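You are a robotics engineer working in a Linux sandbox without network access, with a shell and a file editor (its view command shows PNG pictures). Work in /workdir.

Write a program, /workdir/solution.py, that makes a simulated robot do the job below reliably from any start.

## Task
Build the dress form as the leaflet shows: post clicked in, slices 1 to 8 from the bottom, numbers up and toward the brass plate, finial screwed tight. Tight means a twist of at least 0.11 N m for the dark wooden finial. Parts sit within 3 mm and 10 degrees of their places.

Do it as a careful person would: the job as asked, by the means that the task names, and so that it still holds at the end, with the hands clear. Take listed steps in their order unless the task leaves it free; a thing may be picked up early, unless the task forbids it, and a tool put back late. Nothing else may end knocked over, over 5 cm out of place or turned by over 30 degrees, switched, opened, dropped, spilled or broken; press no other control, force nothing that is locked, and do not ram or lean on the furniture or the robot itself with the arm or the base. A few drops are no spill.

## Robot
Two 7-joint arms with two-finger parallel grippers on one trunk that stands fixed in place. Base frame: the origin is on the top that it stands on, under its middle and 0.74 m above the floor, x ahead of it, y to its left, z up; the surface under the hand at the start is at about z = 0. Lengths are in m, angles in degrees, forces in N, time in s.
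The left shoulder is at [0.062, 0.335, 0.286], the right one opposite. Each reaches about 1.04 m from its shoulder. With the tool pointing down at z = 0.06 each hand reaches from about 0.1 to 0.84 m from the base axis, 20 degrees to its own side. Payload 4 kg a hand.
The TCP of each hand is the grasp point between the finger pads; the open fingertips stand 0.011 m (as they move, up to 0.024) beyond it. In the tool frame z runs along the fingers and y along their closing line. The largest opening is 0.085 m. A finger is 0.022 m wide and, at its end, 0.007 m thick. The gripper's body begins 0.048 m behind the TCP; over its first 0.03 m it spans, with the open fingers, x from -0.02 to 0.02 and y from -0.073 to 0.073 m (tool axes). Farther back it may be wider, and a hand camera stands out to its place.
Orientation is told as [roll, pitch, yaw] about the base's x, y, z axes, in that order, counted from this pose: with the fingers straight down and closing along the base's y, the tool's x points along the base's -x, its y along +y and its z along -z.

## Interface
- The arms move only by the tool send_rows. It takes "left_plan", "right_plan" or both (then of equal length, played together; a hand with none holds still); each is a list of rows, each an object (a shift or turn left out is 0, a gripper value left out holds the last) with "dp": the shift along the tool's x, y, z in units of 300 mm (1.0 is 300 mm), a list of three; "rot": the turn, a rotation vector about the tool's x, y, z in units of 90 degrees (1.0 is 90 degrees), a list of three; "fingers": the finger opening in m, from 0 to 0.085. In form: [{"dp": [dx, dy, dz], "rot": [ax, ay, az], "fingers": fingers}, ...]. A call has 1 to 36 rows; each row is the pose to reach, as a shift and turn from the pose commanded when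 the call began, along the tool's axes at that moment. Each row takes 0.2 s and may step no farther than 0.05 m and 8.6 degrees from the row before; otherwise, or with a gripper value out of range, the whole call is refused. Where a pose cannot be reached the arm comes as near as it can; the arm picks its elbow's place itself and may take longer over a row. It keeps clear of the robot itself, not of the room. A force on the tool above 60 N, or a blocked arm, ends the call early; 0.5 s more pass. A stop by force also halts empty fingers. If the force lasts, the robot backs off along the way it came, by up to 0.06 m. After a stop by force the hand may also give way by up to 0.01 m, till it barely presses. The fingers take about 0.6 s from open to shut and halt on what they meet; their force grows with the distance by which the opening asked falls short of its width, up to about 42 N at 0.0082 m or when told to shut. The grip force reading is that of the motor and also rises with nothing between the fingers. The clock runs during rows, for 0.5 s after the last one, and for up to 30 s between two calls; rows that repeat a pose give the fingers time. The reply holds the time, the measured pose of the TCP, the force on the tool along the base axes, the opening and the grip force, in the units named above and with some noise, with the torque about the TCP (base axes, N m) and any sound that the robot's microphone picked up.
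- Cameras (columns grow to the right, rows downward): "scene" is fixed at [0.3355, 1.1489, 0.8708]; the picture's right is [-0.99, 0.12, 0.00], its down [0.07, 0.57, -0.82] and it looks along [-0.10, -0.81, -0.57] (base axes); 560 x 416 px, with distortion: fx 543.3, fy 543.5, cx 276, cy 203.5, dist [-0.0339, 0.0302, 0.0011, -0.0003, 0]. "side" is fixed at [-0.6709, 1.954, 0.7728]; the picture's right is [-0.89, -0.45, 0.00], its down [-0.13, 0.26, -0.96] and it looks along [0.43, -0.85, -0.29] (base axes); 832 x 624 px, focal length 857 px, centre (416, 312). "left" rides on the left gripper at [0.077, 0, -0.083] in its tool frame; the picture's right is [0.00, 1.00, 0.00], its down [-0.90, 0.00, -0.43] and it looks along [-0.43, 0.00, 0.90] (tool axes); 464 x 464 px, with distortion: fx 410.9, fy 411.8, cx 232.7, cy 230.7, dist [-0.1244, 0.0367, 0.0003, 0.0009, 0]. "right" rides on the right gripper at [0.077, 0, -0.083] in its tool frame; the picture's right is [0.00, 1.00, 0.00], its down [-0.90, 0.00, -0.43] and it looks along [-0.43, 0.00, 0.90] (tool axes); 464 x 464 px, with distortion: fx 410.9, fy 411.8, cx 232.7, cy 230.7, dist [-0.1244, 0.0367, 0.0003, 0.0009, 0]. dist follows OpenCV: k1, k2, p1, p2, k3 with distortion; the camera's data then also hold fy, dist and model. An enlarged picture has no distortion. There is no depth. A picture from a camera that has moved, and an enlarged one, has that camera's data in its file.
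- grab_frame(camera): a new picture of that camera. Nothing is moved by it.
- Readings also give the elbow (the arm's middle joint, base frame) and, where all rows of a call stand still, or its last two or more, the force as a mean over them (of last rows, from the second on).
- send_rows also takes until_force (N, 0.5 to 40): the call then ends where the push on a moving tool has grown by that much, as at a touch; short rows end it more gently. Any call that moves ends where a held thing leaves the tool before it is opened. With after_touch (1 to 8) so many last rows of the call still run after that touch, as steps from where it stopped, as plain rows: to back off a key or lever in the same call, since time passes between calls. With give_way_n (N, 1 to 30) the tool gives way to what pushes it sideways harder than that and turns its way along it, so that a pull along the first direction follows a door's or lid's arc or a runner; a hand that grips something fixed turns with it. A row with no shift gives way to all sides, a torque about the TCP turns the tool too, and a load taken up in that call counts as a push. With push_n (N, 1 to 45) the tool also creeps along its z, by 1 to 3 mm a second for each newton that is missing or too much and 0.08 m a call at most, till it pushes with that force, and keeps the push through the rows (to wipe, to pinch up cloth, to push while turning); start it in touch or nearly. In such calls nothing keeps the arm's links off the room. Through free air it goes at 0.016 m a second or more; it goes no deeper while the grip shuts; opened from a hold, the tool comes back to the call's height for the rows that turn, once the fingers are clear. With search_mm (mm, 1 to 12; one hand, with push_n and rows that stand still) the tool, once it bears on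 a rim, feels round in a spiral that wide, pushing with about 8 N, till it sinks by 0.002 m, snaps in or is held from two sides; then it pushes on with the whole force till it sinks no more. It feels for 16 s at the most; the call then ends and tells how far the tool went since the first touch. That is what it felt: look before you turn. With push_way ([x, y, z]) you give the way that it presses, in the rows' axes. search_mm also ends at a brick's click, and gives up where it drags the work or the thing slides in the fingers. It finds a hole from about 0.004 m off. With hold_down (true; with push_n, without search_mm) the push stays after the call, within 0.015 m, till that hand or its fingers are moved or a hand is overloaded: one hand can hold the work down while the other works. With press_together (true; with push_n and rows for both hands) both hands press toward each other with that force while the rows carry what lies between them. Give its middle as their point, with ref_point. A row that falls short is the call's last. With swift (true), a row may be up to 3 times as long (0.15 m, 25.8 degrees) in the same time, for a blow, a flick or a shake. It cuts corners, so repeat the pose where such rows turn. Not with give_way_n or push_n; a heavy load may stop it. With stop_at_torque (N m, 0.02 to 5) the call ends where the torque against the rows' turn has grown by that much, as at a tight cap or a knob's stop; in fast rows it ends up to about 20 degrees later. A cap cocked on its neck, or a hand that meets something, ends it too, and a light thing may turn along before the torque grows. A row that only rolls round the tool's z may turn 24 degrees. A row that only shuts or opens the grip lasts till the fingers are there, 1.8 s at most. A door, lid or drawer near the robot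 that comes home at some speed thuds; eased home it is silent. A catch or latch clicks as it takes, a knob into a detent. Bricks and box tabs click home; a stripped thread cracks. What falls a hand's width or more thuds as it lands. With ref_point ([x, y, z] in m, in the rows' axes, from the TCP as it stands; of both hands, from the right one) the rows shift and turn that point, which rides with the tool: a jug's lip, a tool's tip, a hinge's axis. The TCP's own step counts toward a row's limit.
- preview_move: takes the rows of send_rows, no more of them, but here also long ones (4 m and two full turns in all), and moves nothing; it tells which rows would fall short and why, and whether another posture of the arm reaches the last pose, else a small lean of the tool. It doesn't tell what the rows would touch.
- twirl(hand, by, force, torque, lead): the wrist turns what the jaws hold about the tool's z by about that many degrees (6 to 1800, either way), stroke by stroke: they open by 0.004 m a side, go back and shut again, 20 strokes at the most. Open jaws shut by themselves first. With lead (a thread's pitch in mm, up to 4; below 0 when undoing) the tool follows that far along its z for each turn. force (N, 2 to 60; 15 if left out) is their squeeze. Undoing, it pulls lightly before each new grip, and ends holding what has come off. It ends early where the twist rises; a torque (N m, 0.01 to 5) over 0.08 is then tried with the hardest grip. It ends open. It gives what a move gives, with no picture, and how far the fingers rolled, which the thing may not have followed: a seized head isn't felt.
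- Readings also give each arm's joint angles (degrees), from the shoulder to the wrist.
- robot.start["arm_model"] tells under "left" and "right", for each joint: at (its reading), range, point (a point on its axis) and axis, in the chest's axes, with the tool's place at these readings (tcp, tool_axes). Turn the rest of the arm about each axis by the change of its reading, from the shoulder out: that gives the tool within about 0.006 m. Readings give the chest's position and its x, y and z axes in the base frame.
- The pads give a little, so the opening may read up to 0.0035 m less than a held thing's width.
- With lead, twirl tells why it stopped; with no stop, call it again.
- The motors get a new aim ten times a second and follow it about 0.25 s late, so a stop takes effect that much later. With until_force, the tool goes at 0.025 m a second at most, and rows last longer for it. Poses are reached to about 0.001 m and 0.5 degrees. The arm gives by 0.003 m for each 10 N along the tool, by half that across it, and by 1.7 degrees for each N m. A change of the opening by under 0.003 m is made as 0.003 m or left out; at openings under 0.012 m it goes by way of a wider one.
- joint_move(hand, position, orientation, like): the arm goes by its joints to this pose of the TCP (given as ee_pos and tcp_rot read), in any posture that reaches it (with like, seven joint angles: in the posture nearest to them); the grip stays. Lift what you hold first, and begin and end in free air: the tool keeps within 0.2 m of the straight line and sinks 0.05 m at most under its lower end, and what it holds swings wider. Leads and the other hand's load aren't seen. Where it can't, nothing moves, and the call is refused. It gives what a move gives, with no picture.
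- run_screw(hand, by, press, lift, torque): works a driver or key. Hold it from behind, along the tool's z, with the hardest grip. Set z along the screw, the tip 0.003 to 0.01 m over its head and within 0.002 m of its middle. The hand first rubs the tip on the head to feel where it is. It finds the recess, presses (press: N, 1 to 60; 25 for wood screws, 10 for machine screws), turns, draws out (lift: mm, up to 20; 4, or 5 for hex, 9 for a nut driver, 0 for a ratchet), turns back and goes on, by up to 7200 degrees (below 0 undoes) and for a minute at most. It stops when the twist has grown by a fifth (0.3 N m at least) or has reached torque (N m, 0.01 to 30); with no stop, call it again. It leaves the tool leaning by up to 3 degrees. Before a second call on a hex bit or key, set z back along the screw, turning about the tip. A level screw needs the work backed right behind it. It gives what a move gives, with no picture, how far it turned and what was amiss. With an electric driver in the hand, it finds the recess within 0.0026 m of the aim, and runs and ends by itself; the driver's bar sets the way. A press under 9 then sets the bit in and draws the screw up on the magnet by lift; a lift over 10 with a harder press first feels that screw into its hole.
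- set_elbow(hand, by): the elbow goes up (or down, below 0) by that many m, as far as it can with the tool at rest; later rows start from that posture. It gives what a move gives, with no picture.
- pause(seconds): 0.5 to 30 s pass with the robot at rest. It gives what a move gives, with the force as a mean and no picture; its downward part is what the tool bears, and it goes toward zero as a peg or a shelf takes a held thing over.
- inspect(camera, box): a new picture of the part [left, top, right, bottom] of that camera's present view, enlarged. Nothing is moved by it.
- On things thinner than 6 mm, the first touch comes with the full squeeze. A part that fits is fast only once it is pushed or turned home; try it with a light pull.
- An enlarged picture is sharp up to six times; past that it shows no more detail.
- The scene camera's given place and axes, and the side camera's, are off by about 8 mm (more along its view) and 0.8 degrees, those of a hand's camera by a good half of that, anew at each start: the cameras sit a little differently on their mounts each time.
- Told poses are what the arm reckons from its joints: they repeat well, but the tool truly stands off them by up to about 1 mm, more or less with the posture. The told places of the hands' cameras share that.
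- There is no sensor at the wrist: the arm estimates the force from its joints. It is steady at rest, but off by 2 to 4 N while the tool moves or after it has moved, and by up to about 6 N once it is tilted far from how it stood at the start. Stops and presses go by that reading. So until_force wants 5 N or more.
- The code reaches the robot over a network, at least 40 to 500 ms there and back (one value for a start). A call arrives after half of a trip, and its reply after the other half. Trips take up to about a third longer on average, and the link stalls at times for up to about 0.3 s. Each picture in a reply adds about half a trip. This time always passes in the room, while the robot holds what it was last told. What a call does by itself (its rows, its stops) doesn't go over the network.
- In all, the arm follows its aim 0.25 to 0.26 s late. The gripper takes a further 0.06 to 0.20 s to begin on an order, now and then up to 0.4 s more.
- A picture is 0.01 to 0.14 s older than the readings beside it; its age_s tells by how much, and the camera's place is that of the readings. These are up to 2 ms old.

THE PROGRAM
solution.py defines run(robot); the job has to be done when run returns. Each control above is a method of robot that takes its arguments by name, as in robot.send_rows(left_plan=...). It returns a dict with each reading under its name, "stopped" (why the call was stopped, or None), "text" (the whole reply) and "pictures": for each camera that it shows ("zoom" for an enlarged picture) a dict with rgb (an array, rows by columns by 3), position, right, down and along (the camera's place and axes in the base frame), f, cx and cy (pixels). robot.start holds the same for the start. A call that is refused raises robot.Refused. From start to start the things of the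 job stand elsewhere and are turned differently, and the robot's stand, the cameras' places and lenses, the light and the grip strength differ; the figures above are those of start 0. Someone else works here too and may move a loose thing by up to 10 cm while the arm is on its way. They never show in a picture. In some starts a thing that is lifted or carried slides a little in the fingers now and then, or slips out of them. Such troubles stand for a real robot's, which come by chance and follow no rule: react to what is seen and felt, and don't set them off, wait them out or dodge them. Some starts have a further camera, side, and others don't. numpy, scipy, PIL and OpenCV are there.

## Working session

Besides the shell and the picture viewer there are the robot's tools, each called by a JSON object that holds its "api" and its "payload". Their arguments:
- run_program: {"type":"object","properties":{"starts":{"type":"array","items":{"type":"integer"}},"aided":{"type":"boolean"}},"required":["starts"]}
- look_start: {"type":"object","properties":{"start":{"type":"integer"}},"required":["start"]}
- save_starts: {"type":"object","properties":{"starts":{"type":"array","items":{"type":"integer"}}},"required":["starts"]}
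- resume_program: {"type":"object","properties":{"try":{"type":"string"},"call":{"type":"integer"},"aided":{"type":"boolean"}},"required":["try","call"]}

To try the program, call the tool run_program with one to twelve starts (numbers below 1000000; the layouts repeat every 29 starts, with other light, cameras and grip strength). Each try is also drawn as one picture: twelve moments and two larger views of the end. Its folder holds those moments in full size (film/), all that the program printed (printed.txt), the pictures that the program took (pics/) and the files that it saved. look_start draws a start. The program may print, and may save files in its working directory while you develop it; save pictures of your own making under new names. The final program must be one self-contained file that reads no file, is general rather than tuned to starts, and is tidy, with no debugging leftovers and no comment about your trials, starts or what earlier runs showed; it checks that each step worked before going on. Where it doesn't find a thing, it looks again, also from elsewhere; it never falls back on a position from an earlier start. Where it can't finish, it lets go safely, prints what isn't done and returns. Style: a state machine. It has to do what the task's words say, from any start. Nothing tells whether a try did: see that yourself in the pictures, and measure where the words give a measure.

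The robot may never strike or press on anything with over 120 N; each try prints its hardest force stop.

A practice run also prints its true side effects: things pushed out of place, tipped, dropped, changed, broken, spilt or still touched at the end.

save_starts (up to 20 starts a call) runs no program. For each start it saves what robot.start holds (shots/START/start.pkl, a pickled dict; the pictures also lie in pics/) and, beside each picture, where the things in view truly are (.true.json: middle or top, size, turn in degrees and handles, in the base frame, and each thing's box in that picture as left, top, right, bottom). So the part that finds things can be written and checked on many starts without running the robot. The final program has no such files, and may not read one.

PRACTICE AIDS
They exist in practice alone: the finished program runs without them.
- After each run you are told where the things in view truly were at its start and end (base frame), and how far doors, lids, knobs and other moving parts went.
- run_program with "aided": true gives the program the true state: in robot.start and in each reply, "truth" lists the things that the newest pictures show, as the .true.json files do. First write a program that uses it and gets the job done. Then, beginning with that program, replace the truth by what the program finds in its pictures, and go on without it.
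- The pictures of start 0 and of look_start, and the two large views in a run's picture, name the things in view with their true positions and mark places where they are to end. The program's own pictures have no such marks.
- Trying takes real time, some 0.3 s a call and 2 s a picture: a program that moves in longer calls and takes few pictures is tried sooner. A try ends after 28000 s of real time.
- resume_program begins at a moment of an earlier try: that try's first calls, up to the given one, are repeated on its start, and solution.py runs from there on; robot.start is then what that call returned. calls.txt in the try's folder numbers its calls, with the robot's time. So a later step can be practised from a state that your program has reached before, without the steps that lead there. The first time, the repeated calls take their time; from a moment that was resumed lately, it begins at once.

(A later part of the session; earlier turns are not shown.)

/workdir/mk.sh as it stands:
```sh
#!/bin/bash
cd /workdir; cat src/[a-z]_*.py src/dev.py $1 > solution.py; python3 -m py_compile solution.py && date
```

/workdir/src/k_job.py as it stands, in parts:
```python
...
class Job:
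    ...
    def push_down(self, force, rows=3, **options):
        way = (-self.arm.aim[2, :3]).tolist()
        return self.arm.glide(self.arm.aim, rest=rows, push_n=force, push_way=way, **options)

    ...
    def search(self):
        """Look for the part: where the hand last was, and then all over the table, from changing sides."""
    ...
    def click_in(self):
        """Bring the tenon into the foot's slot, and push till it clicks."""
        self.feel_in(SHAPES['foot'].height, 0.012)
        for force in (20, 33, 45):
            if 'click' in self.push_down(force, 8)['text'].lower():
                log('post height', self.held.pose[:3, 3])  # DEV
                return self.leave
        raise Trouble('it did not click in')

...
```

```bash
cd /workdir && cat src/e_shapes.py src/f_fitting.py src/dev.py lg.sh
```

```text
# --------------------------------------------------------------------------------------------------------------
# The shapes of the parts. A part's frame has its origin in the middle of its underside, z up along the post and
# x along the slot; the brass plate and the numbers lie toward -y. The rings of a shape are given in millimetres.
# --------------------------------------------------------------------------------------------------------------

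AROUND = np.radians(np.arange(0, 360, 9))
CIRCLE = np.column_stack([np.cos(AROUND), np.sin(AROUND)])
SQUARE = CIRCLE / np.abs(CIRCLE).max(axis=1, keepdims=True)


def oval(z, length, width=None, forward=0.0, outline=CIRCLE):
    points = outline * (length / 2, (length if width is None else width) / 2) - (0, forward)
    return np.column_stack([points, np.full(len(points), z)]) * MM


def oblong(z, length, width, forward=0.0):
    return oval(z, length, width, forward, SQUARE)


def block_about(rings):
    points = np.vstack(rings)
    low, high = points.min(axis=0), points.max(axis=0)
    middle, half = (low + high) / 2, (high - low) / 2
    cornered = (np.abs(points - middle) > 0.95 * half).all(axis=1).any()
    return Solid(pose(place=middle), half, 0.0 if cornered else half[:2].min())


class Shape:
    """Surfaces, each drawn through a list of rings that runs up its outside, and the edges that they may show."""

    def __init__(self, *surfaces):
        self.rings = np.array(surfaces[0])
        quads, edges = [], []
        for rings in map(np.array, surfaces):
            rings = np.concatenate([rings, rings[:1]])
            ahead = np.roll(rings, -1, axis=1)
            corners = np.stack([rings[:-1], ahead[:-1], ahead[1:], rings[1:]], axis=2)
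            normals = unit(np.cross(corners[:, :, 2] - corners[:, :, 0], corners[:, :, 3] - corners[:, :, 1]))
            quads.append(np.concatenate([corners, normals[:, :, None]], axis=2).reshape(-1, 5, 3))
            edges += [np.stack([rings[:-1], ahead[:-1], normals, np.roll(normals, 1, axis=0)], axis=2),
                      np.stack([rings[:-1], rings[1:], normals, np.roll(normals, 1, axis=1)], axis=2)]
        quads = np.concatenate(quads)
        self.quads, self.normals = quads[:, :4], quads[:, 4]
        start, end, left, right = np.concatenate([e.reshape(-1, 4, 3) for e in edges]).transpose(1, 0, 2)
        length, bend = np.linalg.norm(end - start, axis=1), (left * right).sum(axis=1)
        real = (bend < 0.9999) & (length > 0) & left.any(axis=1) & right.any(axis=1)
        counts = np.ceil(length / (4 * MM)).astype(int) * real
        index = np.repeat(np.arange(len(counts)), counts)
        share = np.concatenate([(np.arange(count) + 0.5) / count for count in counts])[:, None]
        self.points, self.tangents = start[index] + share * (end - start)[index], unit(end - start)[index]
        self.sides, self.sharp = np.stack([left[index], right[index]]), bend[index] < 0.8
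        self.spans = length[index] / counts[index]
        low, high = self.rings.min(axis=(0, 1)), self.rings.max(axis=(0, 1))
        self.middle, self.half, self.height = (low + high) / 2, (high - low) / 2, high[2]
        self.blocks = [block_about(pair) for pair in zip(self.rings, self.rings[1:]) if pair[1][0, 2] > pair[0][0, 2]]

    def edges(self, eye):
        """The indices of the edge points that face an eye given in the part's frame, and which are on an outline."""
        facing = (self.sides * (eye - self.points)).sum(axis=2) > 0
        outline = facing[0] != facing[1]
        index = np.flatnonzero(outline | (facing[0] & self.sharp))
        return index, outline[index]

    def hides(self, eye, points):
        """Which of the points the shape hides from the eye, all in the part's frame."""
        front = ((eye - self.quads[:, 0]) * self.normals).sum(axis=1) > 1e-6
        corners, normals, sights = self.quads[front] - eye, self.normals[front], points - eye
        walls = np.cross(corners, np.roll(corners, -1, axis=1))
        within = (sights @ walls.reshape(-1, 3).T).reshape(len(points), len(corners), 4).max(axis=2) <= 0
        behind = sights @ normals.T < (corners[:, 0] * normals).sum(axis=1) - 0.15 * MM
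        return (within & behind).any(axis=1)


def tube(height, outer, bore):
    return Shape([oval(0, bore), oval(0, outer), oval(height, outer), oval(height, bore)])


SLOT, BAR = (15.2, 9.0), (13.6, 7.7)
BODY_CUTS = [(80, 52, -1), (90.2, 58, -1), (80.2, 52.8, -1), (62, 43, 0), (66.3, 46.4, 1.6), (78.3, 56.2, 4),
             (82.3, 54.4, 3.1), (92.2, 44.3, 0), (44, 35, 0)]
SHAPES = {
    'foot': Shape([oval(0, 0), oval(0, 116), oval(7.3, 116), oval(7.3, 104.6), oval(12, 99.5), oval(12, 50.8),
                   oval(28, 38.5), oblong(28, 14.8, 8.8), oblong(8, 14.8, 8.8), oval(8, 0)],
                  [oblong(13, 0, 0, 37.2), oblong(13.1, 34, 13.8, 37.2), oblong(13.1, 0, 0, 37.2)]),
    'post': Shape([oval(0, 0), oblong(0, *BAR), oblong(20, *BAR), oval(20, 29.8), oval(23.8, 29.8), oblong(23.8, *BAR),
                   oblong(215.6, *BAR), oval(222, 5.8), oval(239, 5.8), oval(239, 0)]),
    'sleeve': tube(36.2, 30.1, 17.6),
    **{f'slice {number}': Shape([oblong(0, *SLOT), oval(0, *below), oval(18, *above), oblong(18, *SLOT)])
       for number, (below, above) in enumerate(zip(BODY_CUTS, BODY_CUTS[1:]), 1)},
    'neck': tube(18.1, 28.2, 17.6),
    'disc': tube(8, 32.1, 7.2),
    'finial': Shape([oval(0, 6.6), oval(0, 18), oval(12, 18), oval(16.4, 28), oval(28.4, 27.4), oval(34.2, 8),
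                     oval(34.2, 0), oval(14, 0), oval(14, 6.6)]),
    'holder': Shape([oval(0, 0), oblong(0, 50, 45), oblong(23, 50, 45), oblong(23, 15.5, 9.5), oblong(3, 15.5, 9.5),
                     oval(3, 0)]),
}
COLLAR = Shape([oval(20, 20), oval(20, 29.8), oval(23.8, 29.8), oval(23.8, 20)])
POST_END = Shape([oval(0, 0), oblong(0, *BAR), oblong(20, *BAR), oval(20, 29.8), oval(23.8, 29.8), oblong(23.8, *BAR)])
POST_TIP = Shape([oblong(215.6, *BAR), oval(222, 5.8), oval(239, 5.8), oval(239, 0)])
COLOURS = {name: {'sleeve': 'dark', 'finial': 'dark', 'disc': 'brass'}.get(name, 'pale')
           for name in SHAPES if name not in ('foot', 'post')}
ROUND = ('sleeve', 'neck', 'disc', 'finial')
REVERSIBLE = ('sleeve', 'neck', 'disc')
PLATE = np.array([0, -37.2, 13.1]) * MM
TENON_IN_HOLDER = 4 * MM

# The leaflet's order, with the height of each part's underside over that of the foot.
SEATS = {'post': 8 * MM, 'sleeve': 32 * MM, **{f'slice {n + 1}': (68 + 18 * n) * MM for n in range(8)},
         'neck': 212 * MM, 'disc': 230 * MM, 'finial': 238 * MM}
POST_TOP = SEATS['post'] + SHAPES['post'].height

DIGITS = np.array([[[cell == '#' for cell in digit] for digit in line.split()] for line in """
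    ....##..  ..####..  ..####..  ...####.  .######.  ..####..  .######.  ..####..
    ..####..  .######.  .######.  ..#####.  .######.  .######.  .######.  .######.
    ..####..  .######.  .######.  ..#####.  .###....  .###.##.  ....###.  .##..##.
    ...###..  .##..##.  .##..##.  ..#####.  .##.....  .##..##.  ....###.  .##..##.
    ...###..  .##..##.  ....###.  ..#####.  .######.  .##.....  ....##..  .######.
    ...###..  ....###.  ...####.  .##.###.  .######.  .#####..  ...###..  ..####..
    ...###..  ....##..  ...####.  .##.###.  .##..##.  .######.  ...###..  .######.
    ...###..  ...###..  ....###.  .##.###.  .....##.  .##..##.  ...##...  .##..##.
    ...###..  ..###...  .##..##.  .##.###.  .##..##.  .##..##.  ..###...  .##..##.
    ...###..  ..##....  .##..##.  #######.  .##..##.  .##..##.  ..###...  .##..##.
    ...###..  .####...  .######.  .######.  .######.  .######.  ..##....  .######.
    ...###..  .######.  .######.  ....###.  .######.  .######.  ..##....  .######.
    ...###..  .######.  ..####..  ....###.  ..####..  ..####..  ..##....  ..####..
""".strip().splitlines()], float).transpose(1, 0, 2)


# --------------------------------------------------------------------------------------------------------------
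# Fitting shapes to the edges in pictures
# --------------------------------------------------------------------------------------------------------------

EDGE_NOISE = 0.35 * MM
NARROWING = (4, 3, 2, 1.4, 1, 0.7, 0.5, 0.4)

# How far a fit may shift a thing along the three axes, and turn it about them.
FREE = (0.03, 0.03, 0.03, 30, 30, 30)
LEVEL = (0.03, 0.03, 1e-5, 0.01, 0.01, 30)
FIXED = (1e-6,) * 6
JITTER = (0.0005, 0.0005, 0.001, 0.04, 0.04, 0.04)
MOUNT = (0.006, 0.006, 0.008, 0.6, 0.6, 0.6)


@dataclass(eq=False)
class Body:
    """A shape at a pose, with the share of its edges that the last fit found in the pictures."""
    shape: Shape
    pose: np.ndarray
    match: float = 0.0

    @property
    def middle(self):
        return apply(self.pose, self.shape.middle)

    @property
    def tilt(self):
        return angle_between(self.pose[:3, 2], Z)

    @property
    def solids(self):
        return [Solid(self.pose @ block.frame, block.half, block.rounding) for block in self.shape.blocks]


def visible_edges(picture, body, covers=()):
    """The indices of the body's edge points that the picture should show, and how much each counts."""
    eye, shape = picture.frame[:3, 3], body.shape
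    index, outline = shape.edges(apply(inverse(body.pose), eye))
    points = apply(body.pose, shape.points[index])
    seen = picture.shows(points)
    for cover in (body, *covers):
        back = inverse(cover.pose)
        seen[seen] = ~cover.shape.hides(apply(back, eye), apply(back, points[seen]))
    index, outline = index[seen], outline[seen]
    across = np.linalg.norm(np.cross(unit(points[seen] - eye), shape.tangents[index] @ body.pose[:3, :3].T), axis=1)
    return index, across * shape.spans[index] / MM * np.where(outline, 1, 0.6)


def find_edges(picture, body, index, reach):
    """For each edge point: its normal in the picture, the offset (pixels) of the likeliest edge, and how clear that is."""
    points = body.shape.points[index]
    pixels, depths = picture.project(apply(body.pose, points))
    run = unit(picture.project(apply(body.pose, points + MM * body.shape.tangents[index]))[0] - pixels)
    normals = run[:, ::-1] * (1, -1)
    width = max(reach * picture.focal / depths.mean(), 1.5)
    stride = max(width / 10, 1)
    offsets = stride * np.arange(-int(2 * width / stride) - 3, int(2 * width / stride) + 4)
    lines = pixels[:, None] + offsets[:, None] * normals[:, None]
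    profile = sum(sample(picture.rgb, lines + side * run[:, None]) for side in (-2, 0, 2)) / 3
    step, mean = profile[:, 2:] - profile[:, :-2], (profile[:, 2:] + profile[:, :-2]) / 2 + 12
    shade = (step * unit(mean)).sum(axis=2, keepdims=True)
    slope = np.hypot(shade[..., 0], 3 * np.linalg.norm(step - shade * unit(mean), axis=2))
    contrast = (slope / np.linalg.norm(mean, axis=2))[:, 1:-1]
    before, here, after = slope[:, :-2], slope[:, 1:-1], slope[:, 2:]
    peak = (here >= before) & (here > after) & (sample(picture.open_view, lines[:, 2:-2]) > 0)
    spots = offsets[2:-2] + stride * peak * (after - before) / np.maximum(4 * here - 2 * before - 2 * after, 1e-6)
    merit = peak * contrast ** 2 / (contrast ** 2 + 0.06 ** 2) * np.exp(-0.5 * (spots / width) ** 2)
    rows, best = np.arange(len(pixels)), merit.argmax(axis=1)
    return normals, spots[rows, best], merit[rows, best]


def nudged(frame, change):
    return frame @ pose(from_rotation_vector(change[3:]), change[:3])


def levers(points, pulls):
    """How edge points move along their pulls, per metre of shift and per degree of turn about the origin."""
    return np.hstack([pulls, np.radians(np.cross(points, pulls))])


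def fit(body, pictures, play=FREE, reaches=NARROWING, covers=(), calibrate=None, about=None):
    """Move the body till its edges lie on those in the pictures; the reaches (mm) narrow the search step by step.
    The play counts about the given pose, or else about the body's middle and along the base's axes.
    Each of several pictures may sit a little off its told place; a camera to calibrate may move on its mount."""
    jitter = JITTER if len(pictures) > 1 else FIXED
    stiffness = 1 / np.concatenate([play, MOUNT if calibrate else FIXED, *[jitter] * len(pictures)]) ** 2
    frames = [np.eye(4), calibrate.correction if calibrate else np.eye(4), *(p.jitter for p in pictures)]
    total = np.array([np.append(frame[:3, 3], rotation_vector(frame[:3, :3])) for frame in frames])
    anchor = inverse(body.pose) @ (pose(place=body.middle) if about is None else about)
    for reach in np.array(reaches) * MM:
        pivot = body.pose @ anchor
        rows, misses, merits, found, expected = [], [], [], 0.0, 8.0
        for number, picture in enumerate(pictures, 2):
            index, weights = visible_edges(picture, body, covers)
            if len(index) < 4:
                continue
            normals, offsets, merit = find_edges(picture, body, index, reach)
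            points = apply(body.pose, body.shape.points[index])
            local = apply(inverse(picture.frame), points)
            pulls = np.column_stack([normals, -(normals * local[:, :2]).sum(axis=1) / local[:, 2]])
            row = np.zeros((len(index), *total.shape))
            row[:, 0] = levers(apply(inverse(pivot), points), pulls @ picture.frame[:3, :3].T @ pivot[:3, :3])
            row[:, number] = -levers(local, pulls)
            row[:, 1] = row[:, number] * (picture.camera is calibrate)
            rows.append(row.reshape(len(index), -1))
            misses.append(offsets * local[:, 2] / picture.focal)
            merits.append(merit * weights * min(1, 120 / weights.sum()))
            found, expected = found + merit @ weights, expected + weights.sum()
        body.match = found / expected
        if not rows:
            break
        rows, misses, merits = np.vstack(rows), np.concatenate(misses), np.concatenate(merits)
        change = np.zeros(total.size)
        for _ in range(4):
            trust = merits / (1 + ((misses - rows @ change) / (0.5 * reach)) ** 2) / max(EDGE_NOISE, reach) ** 2
            change = np.linalg.solve((rows.T * trust) @ rows + np.diag(stiffness),
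                                     rows.T @ (trust * misses) - stiffness * total.ravel())
        change = change.reshape(total.shape)
        total += change
        body.pose = nudged(pivot, change[0]) @ inverse(anchor)
        if calibrate:
            calibrate.correction = nudged(calibrate.correction, change[1])
        for picture, step in zip(pictures, change[2:]):
            picture.jitter = nudged(picture.jitter, step)
    for picture in pictures:
        picture.jitter = np.eye(4)
    return body


import pickle, time, os
np.set_printoptions(precision=4, suppress=True, linewidth=200)
_LOG=[None]
def log(*a):
    if _LOG[0] is None: _LOG[0]=open('log.txt','w')
    print(*a,file=_LOG[0],flush=True)
class Spy:
    def __init__(s, robot):
        s.r = robot; s.start = robot.start; s.Refused = robot.Refused; s.n = 0; s.p = 0
        s.f = open('log.pkl', 'wb'); pickle.dump(('start', {}, robot.start), s.f)
    def note(s, *a):
        pickle.dump(('note', {}, a), s.f); s.f.flush()
    def __getattr__(s, name):
        def call(**k):
            try: r = getattr(s.r, name)(**k)
            except s.Refused as e:
                log('   REFUSED', name, e); pickle.dump(('refused', k, {'text': str(e)}), s.f); raise
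            s.n += 1
            q = r
            if name == 'inspect':
                z = r['pictures']['zoom']
                q = {**r, 'pictures': {'zoom': {**z, 'rgb': cv2.imencode('.png', np.asarray(z['rgb']))[1]}}}
            pickle.dump((name, k, q), s.f); s.f.flush()
            if 'left_ee_pos' in r:
                h = k.get('hand') or ('left' if 'left_plan' in k else 'right')
                extra = [l for l in r['text'].split('\n') if l and not l.startswith(('t:', 'left_', 'right_', 'chest')) and 'joints allow' not in l]
                o = {a: b for a, b in k.items() if a not in ('hand', 'left_plan', 'right_plan', 'position', 'orientation', 'like')}
                if 'like' in k: o = 'dq %.0f' % np.abs(np.array(k['like']) - r[h + '_joint angles']).max()
                log('  ', s.n, name[:5], h[0], r['t'], r[h + '_ee_pos'], r[h + '_tcp_rot'], 'F', r[h + '_force'], 'w', r[h + '_width'], r[h + '_grasp_force'], 'q', [int(x) for x in r[h + '_joint angles']], o or '', extra or '')
            else:
                log('  ', s.n, name, k['camera'][0], k['box'], 'pic', s.p); s.p += 1
            return r
        return call
def seen_as(tag, picture, *bodies):
    with open('fits.pkl', 'ab') as f:
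        pickle.dump((tag, picture.number, picture.camera.correction, picture.camera.white, [(next((n for n, s in SHAPES.items() if s is b.shape), None), b.pose.copy(), b.match) for b in bodies]), f)
_init = Picture.__init__
_count = itertools.count()
def _numbered(s, *a):
    _init(s, *a); s.number = next(_count)
Picture.__init__ = _numbered
#!/bin/bash
# lg.sh run start [from-pattern] [lines]
f=$(ls -d /workdir/runs/$1_start$2)/log.txt
sed -n "/${3:-PLAN}/,\$p" $f | grep -v ' inspect ' | sed -E "s/ q \[[^]]*\]//; s/  +/ /g; s/'push_way': \[[^]]*\],?//; s/([0-9]\.[0-9]{4})[0-9]+/\1/g" | head -${4:-60} | cut -c1-${5:-330}
```

```bash
cd /workdir && ./lg.sh 012 9 PLAN 70 260; echo ------; ./lg.sh 012 19 'top ' 40 260
```

```text
PLAN post left lean -30 cost 94 rest None [ 14.2406 0. 107.9551] 0.03
 78 send_ l 175.7 [0.416, 0.1705, 0.3675] [4.9, -2.1, -119.2] F [-1.4, -0.9, 0.1] w 0.0297 0.0 
 79 joint l 180.2 [0.6673, 0.3298, 0.1715] [-7.3, 36.4, 174.6] F [-2.4, 0.5, -0.6] w 0.0297 0.1 dq 5 
 80 joint l 182.8 [0.6176, 0.2603, 0.0746] [-8.6, 40.2, 132.4] F [1.8, 0.8, -1.7] w 0.0297 0.0 dq 1 
 81 joint l 185.4 [0.4594, 0.1556, 0.0896] [0.4, 63.6, 106.3] F [-0.7, 2.2, -0.8] w 0.0297 0.1 dq 2 
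look 0.85 [-1.3065 0.7212 0.4662] [ 0.0006 -0.0043 -0.0651] tilt 94
 83 send_ l 186.7 [0.4627, 0.141, 0.0641] [0.4, 63.7, 106.3] F [-0.9, 2.3, -0.2] w 0.0297 0.0 
 84 send_ l 188.9 [0.4682, 0.1207, 0.0299] [0.4, 63.6, 106.3] F [-1.3, 0.2, 0.8] w 0.0297 0.1 {'until_force': 7.0} 
 85 send_ l 190.2 [0.4691, 0.1215, 0.0302] [0.4, 63.6, 106.2] F [-1.3, 0.0, -0.4] w 0.0081 40.6 
 86 send_ l 192.1 [0.4685, 0.1212, 0.1] [0.4, 63.6, 106.2] F [-0.6, 1.3, -3.9] w 0.0081 40.7 
in hand 0.66 [ 0.8228 -0.1708 -0.1757] [ 0.1199 -0.2414 0.0387]
 88 joint l 197.4 [0.3206, -0.0279, 0.1667] [-45.5, -4.5, -20.9] F [-1.0, 0.3, 0.5] w 0.0081 40.7 dq 1 
 89 joint l 200.5 [0.3214, -0.1282, 0.1714] [-0.1, -30.5, -87.2] F [-0.8, -1.1, -1.1] w 0.0081 40.9 dq 4 
in hand 0.63 [-0.7199 0.2159 0.4453] [-0.1401 0.5659 -0.0183]
top 0.6 [-0.4639 0.1639 -0.0788]
 92 send_ l 202.6 [0.2895, -0.1992, 0.1558] [0.1, -29.8, -87.2] F [1.3, 0.2, -0.6] w 0.0081 40.7 
in hand 0.65 [-0.8395 -0.3927 0.2914] [ 0.2355 0.2367 -0.0023]
 94 send_ l 204.2 [0.2899, -0.1993, 0.1383] [0.5, -29.5, -87.4] F [-1.5, -0.8, -0.7] w 0.0081 41.0 
 95 send_ l 207.0 [0.2892, -0.1989, 0.1246] [0.4, -29.5, -87.4] F [0.5, -1.4, 0.3] w 0.0081 40.6 {'until_force': 7.0} 
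 96 send_ l 209.5 [0.2895, -0.1986, 0.1158] [0.3, -30.5, -87.3] F [-4.7, 7.3, 17.1] w 0.0081 41.1 {'push_n': 20, } ['heard: snap']
 97 send_ l 212.0 [0.2895, -0.1986, 0.1156] [0.3, -31.0, -87.5] F [-7.3, 13.4, 31.9] w 0.0081 40.8 {'push_n': 33, } 
 98 send_ l 214.4 [0.2898, -0.2032, 0.0873] [0.4, -31.5, -87.5] F [-5.5, 4.2, 35.4] w 0.0081 40.9 {'push_n': 45, } 
TROUBLE post it did not click in
------
top 0.6 [ 0.5445 0.3697 -0.0758]
 92 send_ r 217.4 [0.2623, -0.1107, 0.1273] [0.3, -50.6, -82.0] F [-1.4, -0.4, -0.6] w 0.0081 43.6 
in hand 0.66 [ 0.3826 0.3184 -0.1586] [-0.1694 0.1487 -0.0057]
 94 send_ r 218.9 [0.2625, -0.1108, 0.1097] [-0.2, -50.3, -81.6] F [-2.6, -0.1, 1.0] w 0.0081 43.5 
 95 send_ r 221.6 [0.2625, -0.1104, 0.0957] [-0.2, -50.3, -81.6] F [-3.1, 0.2, -0.2] w 0.0081 43.5 {'until_force': 7.0} 
 96 send_ r 224.1 [0.263, -0.1095, 0.0887] [-0.2, -50.9, -81.7] F [-3.3, -0.2, 19.1] w 0.0081 43.9 {'push_n': 20, } 
 97 send_ r 226.5 [0.2629, -0.1096, 0.0875] [0.0, -51.0, -81.9] F [-2.8, 1.0, 32.3] w 0.0081 44.0 {'push_n': 33, } ['heard: snap']
 98 send_ r 228.9 [0.2629, -0.1095, 0.0872] [0.0, -51.7, -81.9] F [-3.4, 1.1, 43.0] w 0.0081 43.9 {'push_n': 45, } 
TROUBLE post it did not click in
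```

```bash
cd /workdir && python3 - <<'E'
import re
p='src/k_job.py'; s=open(p).read()
s=s.replace("""        for force in (20, 33, 45):
            if 'click' in self.push_down(force, 8)['text'].lower():""","""        for force in (18, 25, 32, 39, 45, 45):
            if re.search('heard:.*(snap|click)', self.push_down(force, 8)['text']):""")
open(p,'w').write(s)
E
sed -n 1,30p src/a_geometry.py; grep -n "click" world.py
```

```text
import itertools
from contextlib import suppress
from dataclasses import dataclass, field
from functools import cached_property

import cv2
import numpy as np
from scipy import ndimage
from scipy.sparse.csgraph import dijkstra
from scipy.spatial.transform import Rotation

# --------------------------------------------------------------------------------------------------------------
# Geometry. Lengths are in metres, angles in degrees, poses are 4 x 4 matrices in the base frame.
# --------------------------------------------------------------------------------------------------------------

MM = 0.001
FAR = 0.15
X, Y, Z = np.eye(3)
TOOL_DOWN = np.diag([-1.0, 1.0, -1.0])


class Trouble(Exception):
    """A step did not work out."""


class NoWay(Trouble):
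    """The arm has no clear way to where it should go; it has not moved."""


def unit(v):
137:            if stop and (until_force or push_n): return s.reply('A click was heard.' if push_n else '',None if push_n else stop)
```

```bash
cd /workdir && sed -i 's/^import itertools$/import itertools\nimport re/' src/a_geometry.py && sed -i "s/'A click was heard.'/'heard: snap'/" world.py && ./mk.sh
```

```text
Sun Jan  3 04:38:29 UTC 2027
```

{"api": "run_program", "payload": {"starts": [9,19]}}

```text
start 9: the program ran to its end; ended at 234 s after 111 calls; force stops 0; side effects: form stem is still touched; picture: runs/013_start9/film.png
truly, at the start (base frame, m): dress form foot middle [0.29, -0.213, 0.014], turned -88.0 degrees; long dark sleeve middle [0.45, -0.008, 0.026], turned -54.0 degrees; dress form slice middle [0.25, -0.545, 0.017], turned -43.0 degrees; dress form slice middle [0.362, 0.112, 0.017], turned -11.0 degrees; dress form slice middle [0.229, -0.045, 0.017], turned 143.0 degrees; dress form slice middle [0.38, -0.37, 0.017], turned 67.0 degrees; dress form slice middle [0.239, 0.106, 0.017], turned -157.0 degrees; dress form slice middle [0.381, -0.505, 0.017], turned 29.0 degrees; dress form slice middle [0.36, -0.08, 0.017], turned -107.0 degrees; dress form slice middle [0.226, -0.408, 0.015], turned -63.0 degrees; short pale neck middle [0.463, -0.579, 0.017], turned -124.0 degrees; brass neck disc middle [0.493, -0.487, 0.012], turned 34.0 degrees; flat metal post middle [0.467, 0.131, 0.015], turned 92.0 degrees; dark wooden finial middle [0.462, -0.349, 0.022], turned 160.0 degrees; dress form leaflet middle [0.62, -0.225, 0.133], turned -87.0 degrees; finial board middle [0.369, -0.465, 0.009], turned -90.0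 degrees
truly, at the end (base frame, m): dress form foot middle [0.29, -0.213, 0.014], turned -88.0 degrees; long dark sleeve middle [0.538, -0.151, 0.241], turned -48.0 degrees; dress form slice middle [0.25, -0.545, 0.017], turned -43.0 degrees; dress form slice middle [0.362, 0.112, 0.017], turned -11.0 degrees; dress form slice middle [0.229, -0.045, 0.017], turned 143.0 degrees; dress form slice middle [0.38, -0.37, 0.017], turned 67.0 degrees; dress form slice middle [0.239, 0.106, 0.017], turned -157.0 degrees; dress form slice middle [0.381, -0.505, 0.017], turned 29.0 degrees; dress form slice middle [0.36, -0.08, 0.017], turned -107.0 degrees; dress form slice middle [0.226, -0.408, 0.015], turned -63.0 degrees; short pale neck middle [0.463, -0.579, 0.017], turned -124.0 degrees; brass neck disc middle [0.493, -0.487, 0.012], turned 34.0 degrees; flat metal post middle [0.29, -0.213, 0.128], turned 92.0 degrees; dark wooden finial middle [0.462, -0.349, 0.022], turned 160.0 degrees; dress form leaflet middle [0.62, -0.225, 0.133], turned -87.0 degrees; post board middle [0.357, 0.0, 0.016], turned -88.0 degrees
sleeve: joint_move was refused: it found no way there; nothing moved
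Not done: sleeve, slice 1, slice 2, slice 3, slice 4, slice 5, slice 6, slice 7, slice 8, neck, disc, finial

start 19: the program ran to its end; ended at 584 s after 291 calls; force stops 0; side effects: form slice7 is still touched; picture: runs/013_start19/film.png
truly, at the start (base frame, m): dress form foot middle [0.265, -0.122, 0.014], turned -82.0 degrees; long dark sleeve middle [0.421, 0.24, 0.022], turned 66.0 degrees; dress form slice middle [0.249, -0.437, 0.017], turned -152.0 degrees; dress form slice middle [0.361, 0.158, 0.017], turned 90.0 degrees; dress form slice middle [0.234, 0.019, 0.017], turned 176.0 degrees; dress form slice middle [0.356, -0.33, 0.017], turned 169.0 degrees; dress form slice middle [0.263, 0.211, 0.017], turned 66.0 degrees; dress form slice middle [0.366, -0.418, 0.017], turned 82.0 degrees; dress form slice middle [0.341, 0.041, 0.017], turned 79.0 degrees; dress form slice middle [0.27, -0.292, 0.017], turned -84.0 degrees; short pale neck middle [0.444, -0.378, 0.017], turned -108.0 degrees; brass neck disc middle [0.502, -0.464, 0.008], turned 1.0 degrees; flat metal post middle [0.45, -0.022, 0.015], turned 88.0 degrees; dark wooden finial middle [0.433, -0.226, 0.022], turned -10.0 degrees; post board middle [0.358, 0.095, 0.016], turned -90.0 degrees; dress form leaflet middle [0.613, -0.093, 0.133], turned -93.0 degrees
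truly, at the end (base frame, m): dress form foot middle [0.265, -0.122, 0.014], turned -82.0 degrees; long dark sleeve middle [0.265, -0.121, 0.05], turned -165.0 degrees; dress form slice middle [0.267, -0.122, 0.077], turned -83.0 degrees; dress form slice middle [0.266, -0.121, 0.095], turned -82.0 degrees; dress form slice middle [0.266, -0.121, 0.113], turned -82.0 degrees; dress form slice middle [0.264, -0.121, 0.131], turned -82.0 degrees; dress form slice middle [0.261, -0.122, 0.149], turned -80.0 degrees; dress form slice middle [0.261, -0.122, 0.167], turned -81.0 degrees; dress form slice middle [0.344, 0.04, 0.083], turned 78.0 degrees; dress form slice middle [0.27, -0.292, 0.017], turned -84.0 degrees; short pale neck middle [0.444, -0.378, 0.017], turned -108.0 degrees; brass neck disc middle [0.502, -0.464, 0.008], turned 1.0 degrees; flat metal post middle [0.265, -0.122, 0.128], turned 98.0 degrees; dark wooden finial middle [0.433, -0.226, 0.022], turned -9.0 degrees; post board middle [0.358, 0.096, 0.016], turned -90.0 degrees; dress form leaflet middle [0.613, -0.093, 0.133], turned -93.0 degrees
slice 7: the fingers did not get hold of it
slice 7: joint_move was refused: it found no way there; nothing moved
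Not done: slice 7, slice 8, neck, disc, finial
```

```bash
cd /workdir && grep -hE "^(PLAN|look|in hand|top|SEATED|blocked|TROUBLE|put)|heard|REFUSED" runs/013_start19/log.txt | cut -c1-200; echo; ./lg.sh 013 19 'PLAN slice 7' 30 240;  echo; ./lg.sh 013 9 'PLAN sleeve' 30 240
```

```text
PLAN post right lean -50 cost 6 rest None [11.8416  0.     79.9363] 0.03
look 0.71 [0.7551 2.2041 0.0001] [-0.0001  0.0004 -0.3189] tilt 90
in hand 0.58 [ 0.1675 -0.0439  0.0373] [-0.0276 -0.089  -0.0164]
in hand 0.65 [ 0.5626  0.4108 -1.4752] [-0.1792 -0.6034 -0.0036]
top 0.61 [ 0.7803  0.6302 -0.1372]
in hand 0.66 [ 0.5064  0.2536 -1.2945] [-0.1258 -0.3968 -0.025 ]
   97 send_ r 226.8 [0.263, -0.1098, 0.0875] [-0.2, -51.7, -81.7] F [-3.1, 1.1, 32.7] w 0.0081 44.0 q [68, 51, -1, 97, 23, 80, 13] {'push_n': 32, 'push_way': [0.7815204724188187, 0.004355465859215368,
SEATED post 0.76 [ 0.051  -1.6518  0.1799] [-0.0866 -1.3044  0.4513]
PLAN sleeve left lean -45 cost 7 rest None [-7.7757 -0.     28.8588] 0.0461
look 0.88 [ 2.0083  1.5081 -0.018 ] [ 0.1006 -0.0361  0.0126] tilt 19
in hand 0.88 [-0.0748 -0.2742 -1.1582] [-0.3445 -0.217   0.1338]
in hand 0.86 [ 0.2272 -0.5114 -0.2954] [0.1185 0.1798 0.5187]
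top 0.73 [0.0461 1.329  0.0384]
in hand 0.86 [0.028  0.5011 0.4023] [ 0.0898  0.007  -0.1598]
SEATED sleeve 0.89 [-0.0569 -0.8071  1.1618] [-0.2879  0.0044 -0.2048]
PLAN slice 1 right lean -40 cost 25 rest None [-2.9033  1.     21.9892] 0.074
look 0.65 [0.227  0.3016 0.    ] [ 0.      0.     -0.9631] tilt 0
in hand 0.86 [ 3.1669 -0.5237 -3.3992] [0.4482 0.0626 1.9374]
in hand 0.81 [-0.2033 -0.0045 -0.0743] [-0.0197  0.0199  0.0444]
top 0.68 [0.7373 1.1488 0.0255]
in hand 0.81 [ 0.3702  0.1204 -0.3184] [0.014  0.1058 0.0269]
SEATED slice 1 0.66 [0.3693 2.3358 1.2047] [-1.8482 -0.9678  2.5849]
PLAN slice 2 right lean -40 cost 27 rest None [-2.9033  1.     21.9892] 0.074
look 0.86 [1.8497 0.0371 0.    ] [ 0.      0.     -0.4338] tilt 0
in hand 0.85 [-0.0633 -0.3182 -0.4277] [ 0.047  -0.145   0.1394]
in hand 0.87 [0.2589 0.5318 0.2713] [-0.0418  0.0044 -0.1307]
top 0.7 [1.3448 1.7983 0.0445]
in hand 0.87 [-0.0732 -0.1356  0.1688] [0.0221 0.0015 0.1059]
SEATED slice 2 0.75 [-0.4776 -0.5134  0.3556] [ 0.7111 -0.0625 -0.9835]
PLAN slice 3 right lean -40 cost 25 rest None [-3.5186  1.     22.7226] 0.0688
look 0.84 [2.9909 2.6538 0.    ] [ 0.     0.    -0.329] tilt 0
in hand 0.89 [-0.2489 -0.2181  0.0087] [ 0.3106 -0.2819  0.079 ]
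in hand 0.85 [0.4509 0.1917 0.101 ] [-0.0588  0.0462  0.2459]
top 0.72 [1.0635 1.7659 0.0539]
in hand 0.84 [-0.3637  0.2276 -0.0486] [-0.031   0.0525  0.0295]
SEATED slice 3 0.73 [-0.0931 -1.0136  0.2599] [ 0.2114 -0.3989 -0.5721]
PLAN slice 4 right lean -40 cost 40 rest None [-4.1988 -1.6    23.5332] 0.0624
look 0.86 [ 0.5038 -0.4676  0.    ] [0.     0.     0.2049] tilt 0
in hand 0.89 [ 0.1648 -0.6146 -0.0218] [-0.7951 -0.1473  0.5869]
in hand 0.85 [-0.6423  0.2471  0.1976] [ 0.1723  0.0187 -0.1837]
top 0.7 [1.3107 0.9888 0.0621]
in hand 0.85 [ 0.3641 -0.2028 -0.2138] [-0.033   0.1155  0.1592]
SEATED slice 4 0.77 [-0.0136 -0.4514  0.1215] [ 0.0297 -0.0657 -1.0291]
PLAN slice 5 right lean -40 cost 44 rest None [-3.1228 -4.     22.2509] 0.07220000000000001
look 0.86 [2.6304 1.2721 0.    ] [ 0.      0.     -1.1519] tilt 0
in hand 0.83 [-0.0764 -0.1443 -0.3545] [-0.1385 -0.1385 -0.4749]
in hand 0.8 [0.9082 0.1346 0.6154] [ 0.1664  0.0244 -0.6646]
top 0.71 [1.2943 1.8894 0.0722]
in hand 0.8 [-0.6172 -0.0555 -0.6173] [0.0551 0.0517 0.2363]
SEATED slice 5 0.75 [ 0.1506 -1.0946  0.2207] [ 0.0729 -0.0817  1.3696]
PLAN slice 6 right lean -40 cost 25 rest None [-3.1228 -4.     22.2509] 0.07220000000000001
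look 0.88 [-0.2436 -0.2191  0.    ] [0.     0.     0.3269] tilt 0
in hand 0.87 [ 0.6964 -0.3184 -0.1097] [ 0.0532  0.153  -0.7394]
in hand 0.87 [-0.0556  0.0151 -0.102 ] [ 0.2008 -0.0182 -0.2798]
top 0.72 [1.0569 2.0975 0.0544]
in hand 0.87 [-0.0848 -0.1501  0.3752] [-0.0153  0.0652  0.0275]
SEATED slice 6 0.78 [ 0.291  -1.128   0.2152] [-0.1296 -0.0312  0.6705]
PLAN slice 7 left lean 15 cost 81 rest None [-3.9312 -3.1    28.6715] 0.0704
look 0.89 [0.0812 3.3321 0.    ] [ 0.      0.     -0.2064] tilt 0
TROUBLE slice 7 the fingers did not get hold of it
PLAN slice 7 right lean -30 cost 87 rest None [ 2.5945 -3.1    22.7521] 0.0704
look 0.87 [ 0.9071 -0.3284  0.    ] [ 0.      0.     -0.3326] tilt 0
in hand 0.79 [1.4479 1.8855 2.9218] [ 5.817   0.2145 -0.8422]
   REFUSED joint_move it found no way there; nothing moved
TROUBLE slice 7 joint_move was refused: it found no way there; nothing moved

PLAN slice 7 left lean 15 cost 81 rest None [-3.9312 -3.1 28.6715] 0.0704
 263 send_ l 533.5 [0.3398, 0.3998, 0.66] [-0.1, -54.9, 0.0] F [1.0, 0.6, -0.9] w 0.0703 0.2 
 264 joint r 535.1 [0.3697, -0.109, 0.3672] [7.5, -10.7, -118.6] F [-0.9, 0.2, -0.4] w 0.0655 0.1 dq 2 
 265 joint r 538.4 [0.3396, -0.5036, 0.6601] [-0.2, 54.9, 179.9] F [-2.2, -1.8, -2.0] w 0.0655 0.0 dq 1 
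 266 joint l 541.9 [0.4649, 0.2791, 0.3827] [-7.5, -18.7, -32.9] F [0.0, -0.3, 1.9] w 0.0703 0.1 dq 1 
 267 joint l 545.5 [0.3371, 0.025, 0.106] [-0.1, 15.1, -100.7] F [1.0, 0.1, 0.9] w 0.0703 0.2 dq 0 
look 0.89 [0.0812 3.3321 0. ] [ 0. 0. -0.2064] tilt 0
 269 send_ l 546.9 [0.3387, 0.0334, 0.076] [-0.1, 15.1, -101.2] F [1.1, -0.1, 1.9] w 0.0703 0.1 
 270 send_ l 549.1 [0.3389, 0.0385, 0.0365] [-0.1, 15.0, -101.1] F [0.4, 1.8, 0.5] w 0.0703 0.1 {'until_force': 7.0} 
 271 send_ l 550.8 [0.3387, 0.038, 0.0375] [0.1, 15.0, -101.0] F [-1.0, 0.4, 2.9] w 0.0493 21.0 
 272 send_ l 552.0 [0.3388, 0.0379, 0.0366] [0.1, 15.0, -101.0] F [0.0, -0.6, 1.1] w 0.0703 0.1 
 273 send_ l 553.3 [0.3364, 0.029, 0.1062] [0.2, 14.9, -101.1] F [1.1, -0.9, 0.7] w 0.0703 0.1 
TROUBLE slice 7 the fingers did not get hold of it
 274 joint l 557.8 [0.312, 0.0406, 0.4482] [0.0, 25.6, -179.9] F [0.6, -0.8, -0.5] w 0.0703 0.0 dq 4 
 277 joint l 561.7 [0.238, -0.1035, 0.3588] [-23.9, 9.1, 112.7] F [0.9, -0.3, -0.1] w 0.0703 0.0 dq 2 
PLAN slice 7 right lean -30 cost 87 rest None [ 2.5945 -3.1 22.7521] 0.0704
 280 send_ r 564.2 [0.3397, -0.5035, 0.6601] [-0.1, 54.9, 180.0] F [-2.2, -1.8, -2.1] w 0.0703 0.0 
 281 joint l 567.6 [0.42, 0.1758, 0.4921] [-0.7, 22.6, 152.4] F [1.5, -0.2, 0.6] w 0.0703 0.0 dq 2 
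 282 joint l 570.8 [0.3397, 0.4002, 0.6603] [0.0, 54.9, -179.8] F [1.6, -0.7, 1.8] w 0.0703 0.1 dq 2 
 283 joint r 573.6 [0.5273, -0.1939, 0.4095] [4.2, 9.3, -140.7] F [0.1, 0.0, 0.8] w 0.0703 0.1 dq 2 
 284 joint r 576.2 [0.3446, 0.0617, 0.0982] [0.2, -30.1, -101.3] F [0.1, 0.0, 1.6] w 0.0703 0.1 dq 1 
look 0.87 [ 0.9071 -0.3284 0. ] [ 0. 0. -0.3326] tilt 0
 286 send_ r 577.6 [0.3445, 0.0533, 0.0686] [0.1, -30.1, -101.4] F [-1.0, 1.1, 1.7] w 0.0703 0.0 
 287 send_ r 579.8 [0.3426, 0.0432, 0.0309] [0.1, -30.1, -101.4] F [-1.8, 0.0, 2.8] w 0.0703 0.1 {'until_force': 7.0} 
 288 send_ r 581.5 [0.3429, 0.0444, 0.0331] [0.4, -30.1, -101.5] F [-1.2, 0.4, 6.0] w 0.0521 42.8 
 289 send_ r 583.6 [0.3426, 0.0439, 0.1008] [0.0, -30.2, -101.3] F [-2.4, 0.6, 0.6] w 0.0504 26.5 
in hand 0.79 [1.4479 1.8855 2.9218] [ 5.817 0.2145 -0.8422]
 REFUSED joint_move it found no way there; nothing moved
TROUBLE slice 7 joint_move was refused: it found no way there; nothing moved

PLAN sleeve left lean -40 cost 11 rest None [-5.5774 0. 27.1762] 0.0461
 102 send_ l 219.6 [0.2865, -0.1636, 0.1643] [0.8, -29.6, -87.4] F [0.9, -0.3, -0.4] w 0.0459 0.2 
 103 joint l 223.5 [0.446, 0.021, 0.1011] [0.1, -39.8, -80.0] F [0.3, -0.2, 0.4] w 0.0459 0.2 dq 2 
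look 0.92 [-1.1676 1.2928 0. ] [0. 0. 0.] tilt 0
 105 send_ l 224.8 [0.4468, 0.0123, 0.0727] [0.1, -39.8, -80.0] F [0.5, 1.3, -0.4] w 0.0459 0.0 
 106 send_ l 227.0 [0.4487, -0.001, 0.0347] [0.2, -39.8, -80.0] F [-0.5, 1.5, 0.8] w 0.0459 0.0 {'until_force': 7.0} 
 107 send_ l 228.8 [0.4489, -0.0008, 0.0348] [0.1, -39.8, -80.0] F [-0.5, 1.5, 1.0] w 0.03 40.0 
 108 send_ l 230.6 [0.4486, -0.0013, 0.1057] [0.2, -39.8, -80.0] F [-1.5, 0.4, -1.3] w 0.03 40.6 
in hand 0.88 [-0.6586 0.1506 -0.8271] [-0.0138 -0.1313 -0.2372]
 110 joint l 234.1 [0.5334, -0.145, 0.2488] [30.0, -42.0, -91.0] F [-0.9, 1.9, -3.3] w 0.03 40.3 dq 2 
 REFUSED joint_move it found no way there; nothing moved
TROUBLE sleeve joint_move was refused: it found no way there; nothing moved
```

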